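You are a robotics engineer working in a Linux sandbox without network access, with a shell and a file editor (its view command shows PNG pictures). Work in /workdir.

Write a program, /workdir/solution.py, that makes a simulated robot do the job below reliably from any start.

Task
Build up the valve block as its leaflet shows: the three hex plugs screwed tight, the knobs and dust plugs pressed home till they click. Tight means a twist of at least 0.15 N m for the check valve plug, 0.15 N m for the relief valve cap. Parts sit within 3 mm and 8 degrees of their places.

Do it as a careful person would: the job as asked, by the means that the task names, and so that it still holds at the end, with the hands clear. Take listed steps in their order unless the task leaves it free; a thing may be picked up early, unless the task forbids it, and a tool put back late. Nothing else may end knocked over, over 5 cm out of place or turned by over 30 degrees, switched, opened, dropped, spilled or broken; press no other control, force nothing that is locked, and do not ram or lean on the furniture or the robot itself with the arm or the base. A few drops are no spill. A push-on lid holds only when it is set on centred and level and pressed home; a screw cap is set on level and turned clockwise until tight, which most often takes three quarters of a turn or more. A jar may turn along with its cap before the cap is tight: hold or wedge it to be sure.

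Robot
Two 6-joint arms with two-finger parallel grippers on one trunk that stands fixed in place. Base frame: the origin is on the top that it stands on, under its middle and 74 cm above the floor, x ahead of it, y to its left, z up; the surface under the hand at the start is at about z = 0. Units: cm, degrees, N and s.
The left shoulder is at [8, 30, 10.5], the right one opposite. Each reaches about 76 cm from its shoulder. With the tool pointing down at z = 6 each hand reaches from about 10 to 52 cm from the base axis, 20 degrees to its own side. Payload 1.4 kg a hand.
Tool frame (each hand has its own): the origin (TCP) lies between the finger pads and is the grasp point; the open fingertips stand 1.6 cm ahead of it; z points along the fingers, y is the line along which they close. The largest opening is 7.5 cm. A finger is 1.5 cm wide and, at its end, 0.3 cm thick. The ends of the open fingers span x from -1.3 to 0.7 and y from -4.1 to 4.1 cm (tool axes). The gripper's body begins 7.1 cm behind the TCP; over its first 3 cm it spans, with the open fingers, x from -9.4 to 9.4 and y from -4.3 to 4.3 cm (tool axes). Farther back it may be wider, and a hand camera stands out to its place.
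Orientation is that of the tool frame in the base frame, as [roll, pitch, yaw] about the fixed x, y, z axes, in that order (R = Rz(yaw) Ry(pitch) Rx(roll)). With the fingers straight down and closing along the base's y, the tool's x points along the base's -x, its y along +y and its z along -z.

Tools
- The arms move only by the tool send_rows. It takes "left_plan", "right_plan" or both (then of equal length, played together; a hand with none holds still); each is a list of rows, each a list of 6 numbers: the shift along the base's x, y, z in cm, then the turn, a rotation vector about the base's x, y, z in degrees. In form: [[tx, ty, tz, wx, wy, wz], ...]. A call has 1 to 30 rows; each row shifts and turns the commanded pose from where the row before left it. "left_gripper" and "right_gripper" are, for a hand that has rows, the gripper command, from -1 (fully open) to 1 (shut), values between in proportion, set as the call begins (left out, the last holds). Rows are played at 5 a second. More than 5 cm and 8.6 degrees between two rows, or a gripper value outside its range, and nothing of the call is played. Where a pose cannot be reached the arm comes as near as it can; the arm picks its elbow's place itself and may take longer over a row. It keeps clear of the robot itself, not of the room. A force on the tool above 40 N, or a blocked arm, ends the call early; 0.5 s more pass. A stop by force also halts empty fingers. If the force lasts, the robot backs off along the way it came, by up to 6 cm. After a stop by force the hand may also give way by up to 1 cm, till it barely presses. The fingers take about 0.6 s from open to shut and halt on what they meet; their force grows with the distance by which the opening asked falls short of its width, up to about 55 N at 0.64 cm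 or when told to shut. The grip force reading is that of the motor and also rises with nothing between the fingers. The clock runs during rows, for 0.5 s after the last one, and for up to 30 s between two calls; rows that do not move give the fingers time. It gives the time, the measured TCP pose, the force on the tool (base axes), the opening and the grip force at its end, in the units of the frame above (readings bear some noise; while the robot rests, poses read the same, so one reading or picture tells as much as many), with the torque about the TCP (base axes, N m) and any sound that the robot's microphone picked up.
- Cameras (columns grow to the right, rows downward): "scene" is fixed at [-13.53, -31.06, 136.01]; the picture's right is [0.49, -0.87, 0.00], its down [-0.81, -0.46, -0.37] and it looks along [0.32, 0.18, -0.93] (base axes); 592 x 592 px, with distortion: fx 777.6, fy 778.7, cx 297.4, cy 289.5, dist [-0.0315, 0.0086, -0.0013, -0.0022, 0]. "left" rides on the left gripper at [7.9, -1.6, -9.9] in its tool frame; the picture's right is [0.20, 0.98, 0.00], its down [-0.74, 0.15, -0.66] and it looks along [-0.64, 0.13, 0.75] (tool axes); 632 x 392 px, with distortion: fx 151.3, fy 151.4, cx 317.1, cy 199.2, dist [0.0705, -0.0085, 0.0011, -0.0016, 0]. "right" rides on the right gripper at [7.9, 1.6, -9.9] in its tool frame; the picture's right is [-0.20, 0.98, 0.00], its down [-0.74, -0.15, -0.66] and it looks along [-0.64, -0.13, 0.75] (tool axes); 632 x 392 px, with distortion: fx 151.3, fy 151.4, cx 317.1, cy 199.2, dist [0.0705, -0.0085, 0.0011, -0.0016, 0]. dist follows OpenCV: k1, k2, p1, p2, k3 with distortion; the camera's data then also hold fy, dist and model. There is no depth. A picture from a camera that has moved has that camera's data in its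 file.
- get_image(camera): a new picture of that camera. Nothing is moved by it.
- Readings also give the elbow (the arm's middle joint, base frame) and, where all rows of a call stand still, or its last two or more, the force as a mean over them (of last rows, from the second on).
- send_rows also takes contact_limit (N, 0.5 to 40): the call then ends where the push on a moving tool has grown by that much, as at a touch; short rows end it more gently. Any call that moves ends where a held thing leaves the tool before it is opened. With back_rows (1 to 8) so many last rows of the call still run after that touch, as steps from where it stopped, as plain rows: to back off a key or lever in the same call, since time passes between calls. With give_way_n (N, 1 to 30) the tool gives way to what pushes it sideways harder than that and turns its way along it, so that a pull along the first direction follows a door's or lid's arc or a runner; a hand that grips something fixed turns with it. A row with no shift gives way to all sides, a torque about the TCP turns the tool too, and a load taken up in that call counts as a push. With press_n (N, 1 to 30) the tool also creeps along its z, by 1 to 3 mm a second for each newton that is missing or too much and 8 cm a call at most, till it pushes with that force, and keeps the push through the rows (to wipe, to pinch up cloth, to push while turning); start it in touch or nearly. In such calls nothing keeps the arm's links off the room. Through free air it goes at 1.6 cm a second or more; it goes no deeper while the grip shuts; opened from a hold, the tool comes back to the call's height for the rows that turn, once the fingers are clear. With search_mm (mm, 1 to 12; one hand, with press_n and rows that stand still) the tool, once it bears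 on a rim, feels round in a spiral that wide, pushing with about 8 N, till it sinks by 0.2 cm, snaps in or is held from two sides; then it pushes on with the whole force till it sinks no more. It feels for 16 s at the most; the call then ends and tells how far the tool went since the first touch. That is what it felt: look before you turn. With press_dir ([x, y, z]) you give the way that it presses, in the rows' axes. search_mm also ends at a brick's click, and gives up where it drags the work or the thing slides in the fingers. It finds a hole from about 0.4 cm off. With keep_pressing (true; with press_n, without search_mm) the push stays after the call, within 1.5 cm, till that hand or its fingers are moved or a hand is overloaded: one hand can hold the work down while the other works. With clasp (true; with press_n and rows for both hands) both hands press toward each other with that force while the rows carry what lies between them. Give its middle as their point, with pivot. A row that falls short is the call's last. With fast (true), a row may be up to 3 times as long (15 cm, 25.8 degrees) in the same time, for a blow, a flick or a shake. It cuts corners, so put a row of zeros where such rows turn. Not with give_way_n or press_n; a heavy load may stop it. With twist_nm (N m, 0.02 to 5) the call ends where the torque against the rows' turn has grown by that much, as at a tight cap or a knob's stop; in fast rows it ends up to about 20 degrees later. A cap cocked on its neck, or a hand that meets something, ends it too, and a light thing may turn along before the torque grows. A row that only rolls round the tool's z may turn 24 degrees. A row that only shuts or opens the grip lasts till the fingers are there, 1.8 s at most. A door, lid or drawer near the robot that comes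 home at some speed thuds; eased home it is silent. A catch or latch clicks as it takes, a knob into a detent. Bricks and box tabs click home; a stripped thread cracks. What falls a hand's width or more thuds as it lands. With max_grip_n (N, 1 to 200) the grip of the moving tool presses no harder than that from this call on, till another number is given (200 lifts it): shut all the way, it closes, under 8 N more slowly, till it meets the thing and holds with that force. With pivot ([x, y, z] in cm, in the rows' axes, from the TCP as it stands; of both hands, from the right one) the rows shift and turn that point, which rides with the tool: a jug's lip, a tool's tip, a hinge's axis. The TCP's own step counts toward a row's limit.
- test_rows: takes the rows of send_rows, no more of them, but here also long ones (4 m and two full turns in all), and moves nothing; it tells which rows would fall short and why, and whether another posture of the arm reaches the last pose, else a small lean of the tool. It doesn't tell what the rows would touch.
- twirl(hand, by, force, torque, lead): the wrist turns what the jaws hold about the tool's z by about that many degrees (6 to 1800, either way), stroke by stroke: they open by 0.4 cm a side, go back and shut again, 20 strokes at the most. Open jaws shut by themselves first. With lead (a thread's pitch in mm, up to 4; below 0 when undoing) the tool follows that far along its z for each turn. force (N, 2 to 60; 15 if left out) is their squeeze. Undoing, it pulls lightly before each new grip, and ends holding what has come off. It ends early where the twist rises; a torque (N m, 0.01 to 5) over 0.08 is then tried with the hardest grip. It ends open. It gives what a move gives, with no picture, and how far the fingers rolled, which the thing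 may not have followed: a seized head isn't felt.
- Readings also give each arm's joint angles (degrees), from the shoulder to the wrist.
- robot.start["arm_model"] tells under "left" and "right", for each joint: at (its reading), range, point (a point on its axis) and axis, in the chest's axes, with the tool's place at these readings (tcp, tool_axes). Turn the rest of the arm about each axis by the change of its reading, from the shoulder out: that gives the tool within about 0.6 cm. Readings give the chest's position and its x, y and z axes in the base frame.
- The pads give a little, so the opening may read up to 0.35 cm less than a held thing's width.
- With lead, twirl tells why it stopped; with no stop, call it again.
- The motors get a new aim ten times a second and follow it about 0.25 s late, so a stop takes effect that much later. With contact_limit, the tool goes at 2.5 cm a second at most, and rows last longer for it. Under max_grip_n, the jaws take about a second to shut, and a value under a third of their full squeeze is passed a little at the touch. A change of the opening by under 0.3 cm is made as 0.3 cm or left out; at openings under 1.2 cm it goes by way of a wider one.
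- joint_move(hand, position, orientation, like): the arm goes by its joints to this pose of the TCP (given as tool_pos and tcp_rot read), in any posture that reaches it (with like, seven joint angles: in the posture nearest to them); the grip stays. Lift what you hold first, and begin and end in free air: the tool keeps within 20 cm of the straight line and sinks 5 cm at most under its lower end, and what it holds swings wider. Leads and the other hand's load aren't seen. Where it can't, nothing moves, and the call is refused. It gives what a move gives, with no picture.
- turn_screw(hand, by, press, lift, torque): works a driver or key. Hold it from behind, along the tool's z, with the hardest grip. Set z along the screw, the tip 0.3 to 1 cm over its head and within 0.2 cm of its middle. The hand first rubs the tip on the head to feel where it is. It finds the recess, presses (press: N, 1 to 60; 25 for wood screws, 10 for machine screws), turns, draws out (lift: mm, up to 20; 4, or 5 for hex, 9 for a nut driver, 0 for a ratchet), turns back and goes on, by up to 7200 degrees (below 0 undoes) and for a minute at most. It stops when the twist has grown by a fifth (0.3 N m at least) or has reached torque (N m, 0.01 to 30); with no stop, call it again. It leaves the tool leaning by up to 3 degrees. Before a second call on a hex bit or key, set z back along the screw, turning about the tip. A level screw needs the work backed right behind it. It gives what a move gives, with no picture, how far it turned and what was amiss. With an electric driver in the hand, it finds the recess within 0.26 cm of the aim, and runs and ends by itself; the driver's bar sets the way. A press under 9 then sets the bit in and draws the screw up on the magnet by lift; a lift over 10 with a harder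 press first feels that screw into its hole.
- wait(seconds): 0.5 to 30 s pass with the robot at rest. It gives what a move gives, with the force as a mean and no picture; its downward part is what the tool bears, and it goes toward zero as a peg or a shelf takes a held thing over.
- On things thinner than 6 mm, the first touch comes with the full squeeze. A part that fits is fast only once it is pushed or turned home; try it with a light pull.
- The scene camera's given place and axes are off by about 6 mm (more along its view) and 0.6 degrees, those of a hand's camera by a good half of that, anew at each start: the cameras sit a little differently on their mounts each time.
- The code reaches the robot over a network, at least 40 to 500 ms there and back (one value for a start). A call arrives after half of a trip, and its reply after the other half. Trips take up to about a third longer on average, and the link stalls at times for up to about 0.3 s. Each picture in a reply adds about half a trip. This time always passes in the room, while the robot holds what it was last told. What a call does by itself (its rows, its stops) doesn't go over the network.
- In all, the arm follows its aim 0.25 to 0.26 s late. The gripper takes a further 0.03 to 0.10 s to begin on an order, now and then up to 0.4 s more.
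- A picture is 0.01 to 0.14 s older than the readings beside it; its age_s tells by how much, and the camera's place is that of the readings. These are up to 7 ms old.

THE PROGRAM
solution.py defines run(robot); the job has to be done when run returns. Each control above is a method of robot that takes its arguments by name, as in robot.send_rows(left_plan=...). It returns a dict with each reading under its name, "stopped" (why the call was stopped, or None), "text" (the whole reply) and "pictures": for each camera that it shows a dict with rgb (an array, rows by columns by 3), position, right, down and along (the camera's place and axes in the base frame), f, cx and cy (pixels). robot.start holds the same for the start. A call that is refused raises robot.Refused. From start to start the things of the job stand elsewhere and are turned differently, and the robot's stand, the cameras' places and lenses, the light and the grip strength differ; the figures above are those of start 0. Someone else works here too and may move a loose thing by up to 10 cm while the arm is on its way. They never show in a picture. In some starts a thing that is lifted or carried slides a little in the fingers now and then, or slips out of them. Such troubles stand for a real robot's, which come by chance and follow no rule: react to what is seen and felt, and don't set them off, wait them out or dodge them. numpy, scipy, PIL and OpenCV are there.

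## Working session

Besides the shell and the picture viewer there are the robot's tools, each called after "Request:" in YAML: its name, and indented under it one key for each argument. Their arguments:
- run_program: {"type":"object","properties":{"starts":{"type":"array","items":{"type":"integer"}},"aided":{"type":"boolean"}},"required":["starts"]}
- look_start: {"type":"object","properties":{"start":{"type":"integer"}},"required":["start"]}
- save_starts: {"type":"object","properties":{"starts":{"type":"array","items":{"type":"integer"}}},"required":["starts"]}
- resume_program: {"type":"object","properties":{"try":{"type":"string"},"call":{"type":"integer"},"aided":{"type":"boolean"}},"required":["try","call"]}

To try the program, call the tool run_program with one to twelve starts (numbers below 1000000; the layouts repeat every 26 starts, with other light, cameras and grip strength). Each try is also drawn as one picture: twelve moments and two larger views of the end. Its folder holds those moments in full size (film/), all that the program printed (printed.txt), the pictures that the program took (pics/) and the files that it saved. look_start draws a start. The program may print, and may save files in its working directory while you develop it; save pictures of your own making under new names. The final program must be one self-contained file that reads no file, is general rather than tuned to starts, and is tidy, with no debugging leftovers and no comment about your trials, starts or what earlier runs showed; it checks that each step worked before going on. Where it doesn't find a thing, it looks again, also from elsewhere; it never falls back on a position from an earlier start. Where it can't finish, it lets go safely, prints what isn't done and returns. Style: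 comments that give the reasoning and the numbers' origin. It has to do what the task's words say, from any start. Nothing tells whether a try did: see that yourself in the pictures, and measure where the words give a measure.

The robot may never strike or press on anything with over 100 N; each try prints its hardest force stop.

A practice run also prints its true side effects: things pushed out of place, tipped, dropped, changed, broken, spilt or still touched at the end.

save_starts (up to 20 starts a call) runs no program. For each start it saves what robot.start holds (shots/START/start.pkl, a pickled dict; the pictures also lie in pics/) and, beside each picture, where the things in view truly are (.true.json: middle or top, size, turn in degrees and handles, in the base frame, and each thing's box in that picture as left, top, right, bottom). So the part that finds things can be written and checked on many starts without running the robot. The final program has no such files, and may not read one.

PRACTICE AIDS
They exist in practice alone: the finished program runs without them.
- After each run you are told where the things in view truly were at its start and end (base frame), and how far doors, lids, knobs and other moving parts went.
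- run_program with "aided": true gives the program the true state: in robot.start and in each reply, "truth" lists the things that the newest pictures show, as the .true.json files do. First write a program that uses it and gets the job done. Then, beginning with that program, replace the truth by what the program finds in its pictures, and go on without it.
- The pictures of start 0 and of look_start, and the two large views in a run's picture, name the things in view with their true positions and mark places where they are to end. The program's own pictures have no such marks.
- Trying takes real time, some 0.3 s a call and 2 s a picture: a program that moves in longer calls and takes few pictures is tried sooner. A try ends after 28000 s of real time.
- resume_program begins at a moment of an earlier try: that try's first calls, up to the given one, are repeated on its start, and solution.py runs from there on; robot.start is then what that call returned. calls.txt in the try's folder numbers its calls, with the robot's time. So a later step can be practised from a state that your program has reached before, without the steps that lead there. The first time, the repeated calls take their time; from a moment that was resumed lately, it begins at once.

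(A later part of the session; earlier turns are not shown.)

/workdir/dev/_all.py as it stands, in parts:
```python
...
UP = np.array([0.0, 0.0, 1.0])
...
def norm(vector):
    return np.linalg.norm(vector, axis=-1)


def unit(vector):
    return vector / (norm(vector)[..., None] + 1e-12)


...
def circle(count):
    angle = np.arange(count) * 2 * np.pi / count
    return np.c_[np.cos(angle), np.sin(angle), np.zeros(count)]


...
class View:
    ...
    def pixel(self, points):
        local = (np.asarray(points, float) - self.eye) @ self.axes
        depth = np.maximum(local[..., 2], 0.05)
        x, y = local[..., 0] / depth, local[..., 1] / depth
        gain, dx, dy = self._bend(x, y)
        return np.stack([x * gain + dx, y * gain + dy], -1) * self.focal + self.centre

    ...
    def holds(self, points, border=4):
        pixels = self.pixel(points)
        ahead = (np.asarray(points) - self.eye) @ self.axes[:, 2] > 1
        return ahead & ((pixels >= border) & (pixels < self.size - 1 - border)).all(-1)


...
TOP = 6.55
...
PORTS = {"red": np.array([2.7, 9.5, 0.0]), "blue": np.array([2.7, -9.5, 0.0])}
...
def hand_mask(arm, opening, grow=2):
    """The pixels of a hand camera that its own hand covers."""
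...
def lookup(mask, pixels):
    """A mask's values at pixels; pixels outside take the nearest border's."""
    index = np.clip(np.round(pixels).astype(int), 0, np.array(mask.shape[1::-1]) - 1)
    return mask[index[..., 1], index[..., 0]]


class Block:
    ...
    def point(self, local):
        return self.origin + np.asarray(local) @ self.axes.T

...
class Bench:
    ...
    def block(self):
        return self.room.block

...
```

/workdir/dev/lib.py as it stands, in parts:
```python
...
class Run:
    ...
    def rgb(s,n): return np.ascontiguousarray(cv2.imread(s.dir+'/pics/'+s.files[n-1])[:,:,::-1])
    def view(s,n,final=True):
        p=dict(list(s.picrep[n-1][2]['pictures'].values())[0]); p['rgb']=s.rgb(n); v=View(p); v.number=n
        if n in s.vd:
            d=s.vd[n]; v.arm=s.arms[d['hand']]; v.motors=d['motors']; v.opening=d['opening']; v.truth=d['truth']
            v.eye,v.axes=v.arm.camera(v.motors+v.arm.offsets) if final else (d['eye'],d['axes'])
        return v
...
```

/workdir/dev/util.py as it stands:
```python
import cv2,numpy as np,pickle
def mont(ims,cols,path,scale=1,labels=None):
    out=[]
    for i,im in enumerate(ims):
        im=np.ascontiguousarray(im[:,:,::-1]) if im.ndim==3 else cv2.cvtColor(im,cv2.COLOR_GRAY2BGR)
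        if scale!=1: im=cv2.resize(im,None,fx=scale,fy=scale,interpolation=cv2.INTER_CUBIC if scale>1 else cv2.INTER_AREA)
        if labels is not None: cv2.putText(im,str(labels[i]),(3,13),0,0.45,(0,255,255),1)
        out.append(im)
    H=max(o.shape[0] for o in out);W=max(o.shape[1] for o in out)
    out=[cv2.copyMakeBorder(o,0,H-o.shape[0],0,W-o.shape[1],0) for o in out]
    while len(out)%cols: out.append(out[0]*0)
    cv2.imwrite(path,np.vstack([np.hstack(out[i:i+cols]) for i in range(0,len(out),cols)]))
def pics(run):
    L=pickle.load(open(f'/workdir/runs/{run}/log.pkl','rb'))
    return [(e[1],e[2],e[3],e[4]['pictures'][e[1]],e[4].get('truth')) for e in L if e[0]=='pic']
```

View /workdir/v/a.png

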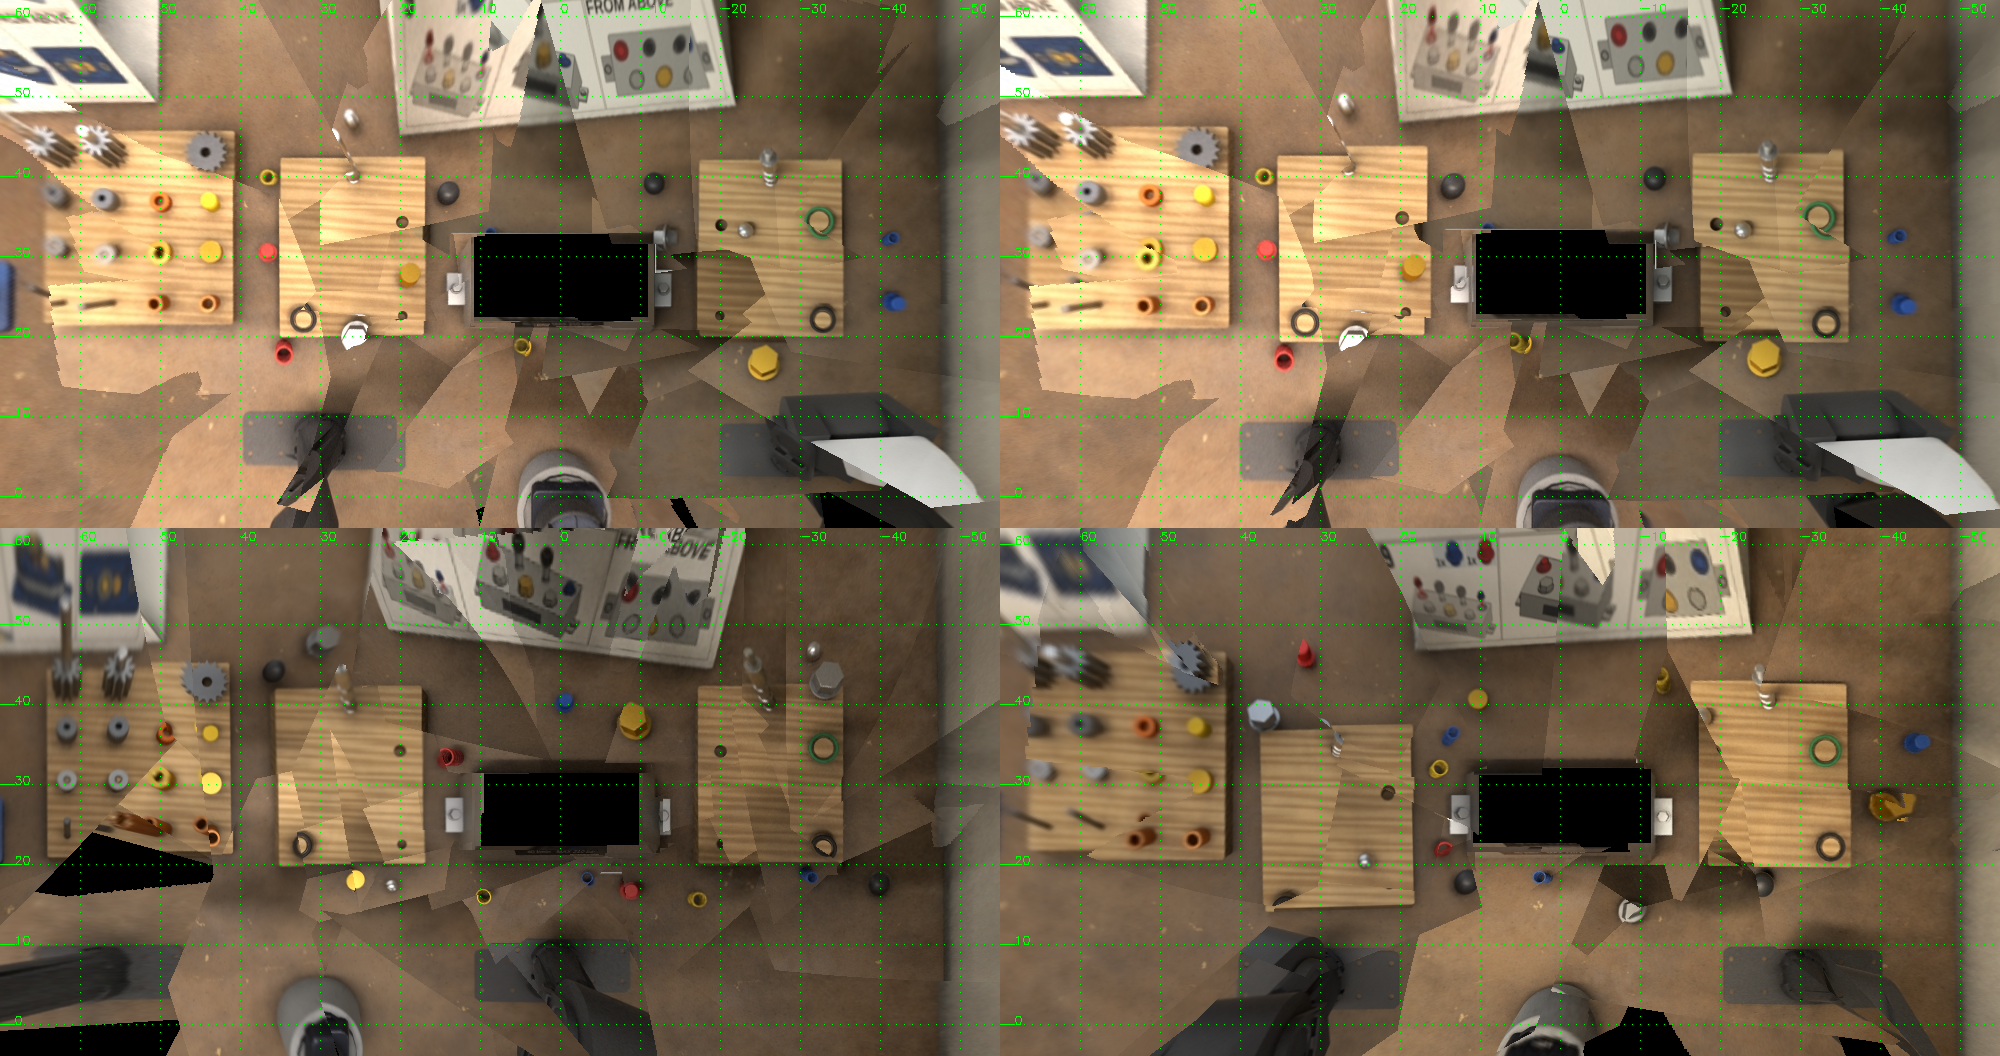

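```bash
cd /workdir; cat > src/40_parts.py <<'E'
# ---------------------------------------------------------------------------------------------
# The parts, and how they show in a picture
# ---------------------------------------------------------------------------------------------


def arc(radius, centre, low, high, steps=9):
    """Rings (height, radius) of a ball's zone between two latitudes."""
    angle = np.radians(np.linspace(low, high, steps))
    return list(zip(centre + radius * np.sin(angle), radius * np.cos(angle)))


def tube(radius, length):
    return dict(pieces=[[(0, radius), (length, radius)]], rests=(0, 90), reversible=True,
                hole=[(0, radius - 0.2), (length, radius - 0.2)])


def torus(radius):
    outer = [(z, radius - 0.3 + r) for z, r in arc(0.3, 0.3, -90, 90, 5)]
    return dict(pieces=[outer], hole=[(z, 2 * radius - 0.6 - r) for z, r in outer], rests=(0,),
                reversible=True)


def hex_plug(thread, flange, head):
    return dict(pieces=[[(0, thread), (1.2, thread)], [(1.2, flange), (1.5, flange)],
                        [(1.5, head), (2.7, head)]], rests=(0, 109, 180))


class Kind:
    """A kind of part. All are round: convex pieces, each given by rings (height, radius).

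    Heights count from the part's lower end as it is built in; rests are the tilts of its
    axis at which it can lie on a level surface.
    """

    def __init__(self, name, colour, count, pieces, rests, hole=(), reversible=False):
        self.name, self.colour, self.count = name, colour, count
        self.pieces = [np.array(piece, float) for piece in pieces]
        self.rings = np.vstack(self.pieces)
        self.hole = np.array(hole, float)
        self.length, self.radius = self.rings.max(0)
        self.rests, self.reversible = rests, reversible

    def depth(self, axis):
        """How far the part reaches below its middle when its axis points that way."""
        rise = np.asarray(axis)[..., 2:]
        return ((self.length / 2 - self.rings[:, 0]) * rise
                + self.rings[:, 1] * np.sqrt(np.maximum(1 - rise ** 2, 0))).max(-1)

    def resting_axes(self):
        axes = []
        for tilt in np.radians(self.rests):
            count = 1 if np.sin(tilt) < 0.01 else 18
            around = circle(count)[:9 if self.reversible else None]
            axes += list(np.sin(tilt) * around + np.cos(tilt) * UP)
        return axes


BALL = Kind("steel ball", "steel", 2, [arc(0.95, 0.95, -90, 90)], (0,))
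POPPET = Kind("relief poppet", "yellow", 1, [[(0, 0.45), (0.72, 1.15), (1.8, 1.15)]], (0, 46, 90, 180))
CHECK_SPRING = Kind("check spring", "yellow", 2, **tube(0.88, 2.0))
RELIEF_SPRING = Kind("relief spring", "red", 1, **tube(1.08, 2.7))
CHECK_RING = Kind("check valve o-ring", "black", 2, **torus(1.65))
RELIEF_RING = Kind("relief valve o-ring", "green", 1, **torus(1.85))
CHECK_PLUG = Kind("check valve plug", "steel", 2, **hex_plug(0.95, 1.8, 1.45))
RELIEF_CAP = Kind("relief valve cap", "yellow", 1, **hex_plug(1.15, 2.0, 1.65))
RETURN_SPRING = Kind("return spring", "blue", 2, **tube(0.7, 2.2))
SPOOL = Kind("valve spool", "steel", 2, [[(0, 0.78), (6.5, 0.78)], [(6.5, 0.38), (7.7, 0.38)]], (0, 90))
KNOB = Kind("spool knob", "black", 2, [arc(1.4, 1.1, -52, 90)], (0, 180))
DUST_PLUGS = {
    colour: Kind(f"{colour} dust plug", colour, 1, [
        [(0, 0.9), (0.9, 0.9)], [(0.9, 1.2), (1.2, 1.2)], [(1.2, 0.8), (2.3, 0.8)]], (0, 72, 110, 180))
    for colour in PORTS}
KINDS = [BALL, POPPET, CHECK_SPRING, RELIEF_SPRING, CHECK_RING, RELIEF_RING, CHECK_PLUG, RELIEF_CAP,
         RETURN_SPRING, SPOOL, KNOB, *DUST_PLUGS.values()]


def across(axis):
    """Two unit vectors square to an axis and to each other."""
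    first = unit(np.cross(axis, [1.0, 0, 0] if abs(axis[0]) < 0.8 else [0, 1.0, 0]))
    return np.array([first, np.cross(axis, first)])


class Part:
    """A part by its middle and its axis, in the base frame or, while held, in the tool frame."""

    ROUND = circle(20)[:, :2]

    def __init__(self, kind, centre, axis=UP, match=0.0):
        self.kind, self.match = kind, match
        self.centre, self.axis = np.array(centre, float), unit(np.array(axis, float))

    def at(self, height):
        """The point of its axis at that height above its lower end."""
        return self.centre + (np.asarray(height)[..., None] - self.kind.length / 2) * self.axis

    def points(self, rings):
        return self.at(rings[:, 0])[:, None] + rings[:, 1, None, None] * (self.ROUND @ across(self.axis))

    def posed(self, origin, axes):
        return Part(self.kind, origin + axes @ self.centre, axes @ self.axis, self.match)

    def seen_from(self, origin, axes):
        return self.posed(-axes.T @ origin, axes.T)

    def rods(self):
        return [(self.at((piece[0, 0] + piece[-1, 0]) / 2), self.axis, piece[:, 1].max(),
                 (piece[-1, 0] - piece[0, 0]) / 2) for piece in self.kind.pieces]

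    def balls(self):
        radius = min(self.kind.radius, self.kind.length / 2)
        heights = np.linspace(radius, self.kind.length - radius, 2 + int(self.kind.length / 2))
        return np.c_[self.at(heights), np.full(len(heights), radius)]


def ramp(value, low, high):
    return np.clip((value - low) / (high - low), 0, 1)


def log_colours(view):
    """Red over green, green over blue, and brightness, as logarithms."""
    if "logs" not in view.cache:
        red, green, blue = cv2.split(np.log(cv2.GaussianBlur(view.rgb.astype(np.float32), (0, 0), 0.6) + 6))
        view.cache["logs"] = cv2.merge([red - green, green - blue, green])
    return view.cache["logs"]


def colour_map(view, colour):
    """How surely each pixel has that colour, from 0 to 1.

    Hues count from the bench's brown in the same camera, which takes out the colour cast.
    Against that brown, wood is 0.1 yellower and anything grey has 0.45 less of both ratios.
    """
    if "black" not in view.cache:
        warm, sunny, light = cv2.split(log_colours(view) - np.float32([*view.arm.tint, 0]))
        maps = dict(red=ramp(warm, 0.2, 0.5), yellow=ramp(sunny - 0.8 * warm, 0.25, 0.55),
                    blue=ramp(-sunny, 0.4, 0.7),
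                    green=np.minimum(ramp(-warm, 0.1, 0.35), ramp(sunny, -0.05, 0.1)))
        maps["yellow"] *= ramp(warm, -0.35, -0.2)
        plain = 1 - cv2.dilate(np.maximum.reduce(list(maps.values())), np.ones((3, 3), np.uint8))
        grey = ramp(-warm - sunny, 0.08, 0.32) * plain
        coarse = cv2.resize(light * 45, None, fx=0.25, fy=0.25, interpolation=cv2.INTER_AREA)
        usual = cv2.resize(cv2.medianBlur(coarse.astype(np.uint8), 13), light.shape[::-1]) / 45
        lighter = (light - usual).astype(np.float32)
        dark = ramp(-lighter, 0.3, 0.8) * plain * ramp(-warm - sunny, -0.3, -0.05)
        maps["black"] = np.maximum(grey * (1 - ramp(lighter, 0.1, 0.5)), dark)
        maps["steel"] = grey * ramp(lighter, -0.8, -0.4)
        view.cache.update({name + " map": value for name, value in maps.items()}, black=True,
                          lighter=lighter)
    return view.cache[colour + " map"]


class Patch:
    """A small, straight-on, undistorted cut of a view round a point, to hold silhouettes against."""

    def __init__(self, view, centre, half, step):
        self.view, self.centre, self.step = view, centre, step
        self.range = norm(centre - view.eye)
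        self.ray = (centre - view.eye) / self.range
        self.plane = across(self.ray)
        self.half = int(half / step)
        grid = np.arange(-self.half, self.half + 1) * step
        self.points = centre + grid[None, :, None] * self.plane[0] + grid[:, None, None] * self.plane[1]
        self.pixels = view.pixel(self.points).astype(np.float32)
        self.known = view.holds(self.points, 1).astype(np.float32)

    def cut(self, image):
        return cv2.remap(image, self.pixels, None, cv2.INTER_LINEAR, borderMode=cv2.BORDER_REPLICATE)

    def hide(self, mask):
        self.known *= 1 - self.cut(mask.astype(np.float32))

    def project(self, points):
        way = points - self.view.eye
        return (way @ self.plane.T) * (self.range / self.step / (way @ self.ray))[..., None] + self.half

    def silhouette(self, part):
        def drawn(rings, mask):
            corners = self.project(part.points(rings)).reshape(-1, 2) * 16
            hull = cv2.convexHull(np.round(corners).astype(np.int32))
            return cv2.fillConvexPoly(mask, hull, 255, cv2.LINE_AA, 4)

        blank = np.zeros(self.known.shape, np.uint8)
        mask = blank.copy()
        for piece in part.kind.pieces:
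            drawn(piece, mask)
        if len(part.kind.hole):
            mask = cv2.subtract(mask, np.minimum.reduce(
                [drawn(ring[None], blank.copy()) for ring in part.kind.hole]))
        # OpenCV's smooth edge lies about a pixel too far out.
        return cv2.erode(mask, cv2.getStructuringElement(cv2.MORPH_CROSS, (3, 3))) / np.float32(255)
E
cd dev; cat > a.py <<'E'
from lib import *
import time
def tint(r):
    for a in r.arms.values():
        S=[]
        for n in r.vd:
            v=r.view(n)
            if v.arm is not a: continue
            g=r.block.point(np.array([[x,y,-TOP] for x in (-15,-13,-11,10,12,14) for y in np.arange(-14,15,2.)]))
            g=g[v.holds(g)]; g=g[lookup(hand_mask(a,v.opening),v.pixel(g))==0]; S.append(lookup(log_colours(v),v.pixel(g)))
        S=np.vstack(S); a.tint=np.median(S,0)[:2]; print(len(S),a.tint)
ims=[]
for rn,ns in (((10,41),(20,24)),((10,45),(19,25)),((10,34),(21,23))):
    r=Run(rn); tint(r)
    for n in ns:
        v=r.view(n); t=time.time(); m={c:colour_map(v,c)[...,None] for c in('red','yellow','blue','green','black','steel')}; t=time.time()-t
        im=m['red']*[255,0,0]+m['yellow']*[255,255,0]+m['blue']*[0,0,255]+m['green']*[0,255,0]+m['black']*[255,0,255]+m['steel']*[0,255,255]
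        ims.append(np.vstack([v.rgb[:260],np.clip(im,0,255).astype(np.uint8)[:260]]))
print(t)
p=Patch(v,v.eye+v.axes[:,2]*15,3,.1); s=p.silhouette(Part(BALL,p.centre)); print(np.sqrt(s.sum()/np.pi)*.1,(s*np.arange(61)).sum()/s.sum())
t=time.time()
for i in range(100): p.silhouette(Part(CHECK_PLUG,p.centre))
print((time.time()-t)/100)
mont(ims,3,'../v/a.png')
E
python a.py
```

```text
492 [0.19 0.27]
696 [0.18 0.26]
429 [0.23 0.28]
546 [0.24 0.32]
512 [0.25 0.32]
623 [0.21 0.3 ]
0.006413459777832031
0.9127763 30.01811509232456
0.00020495176315307617
```

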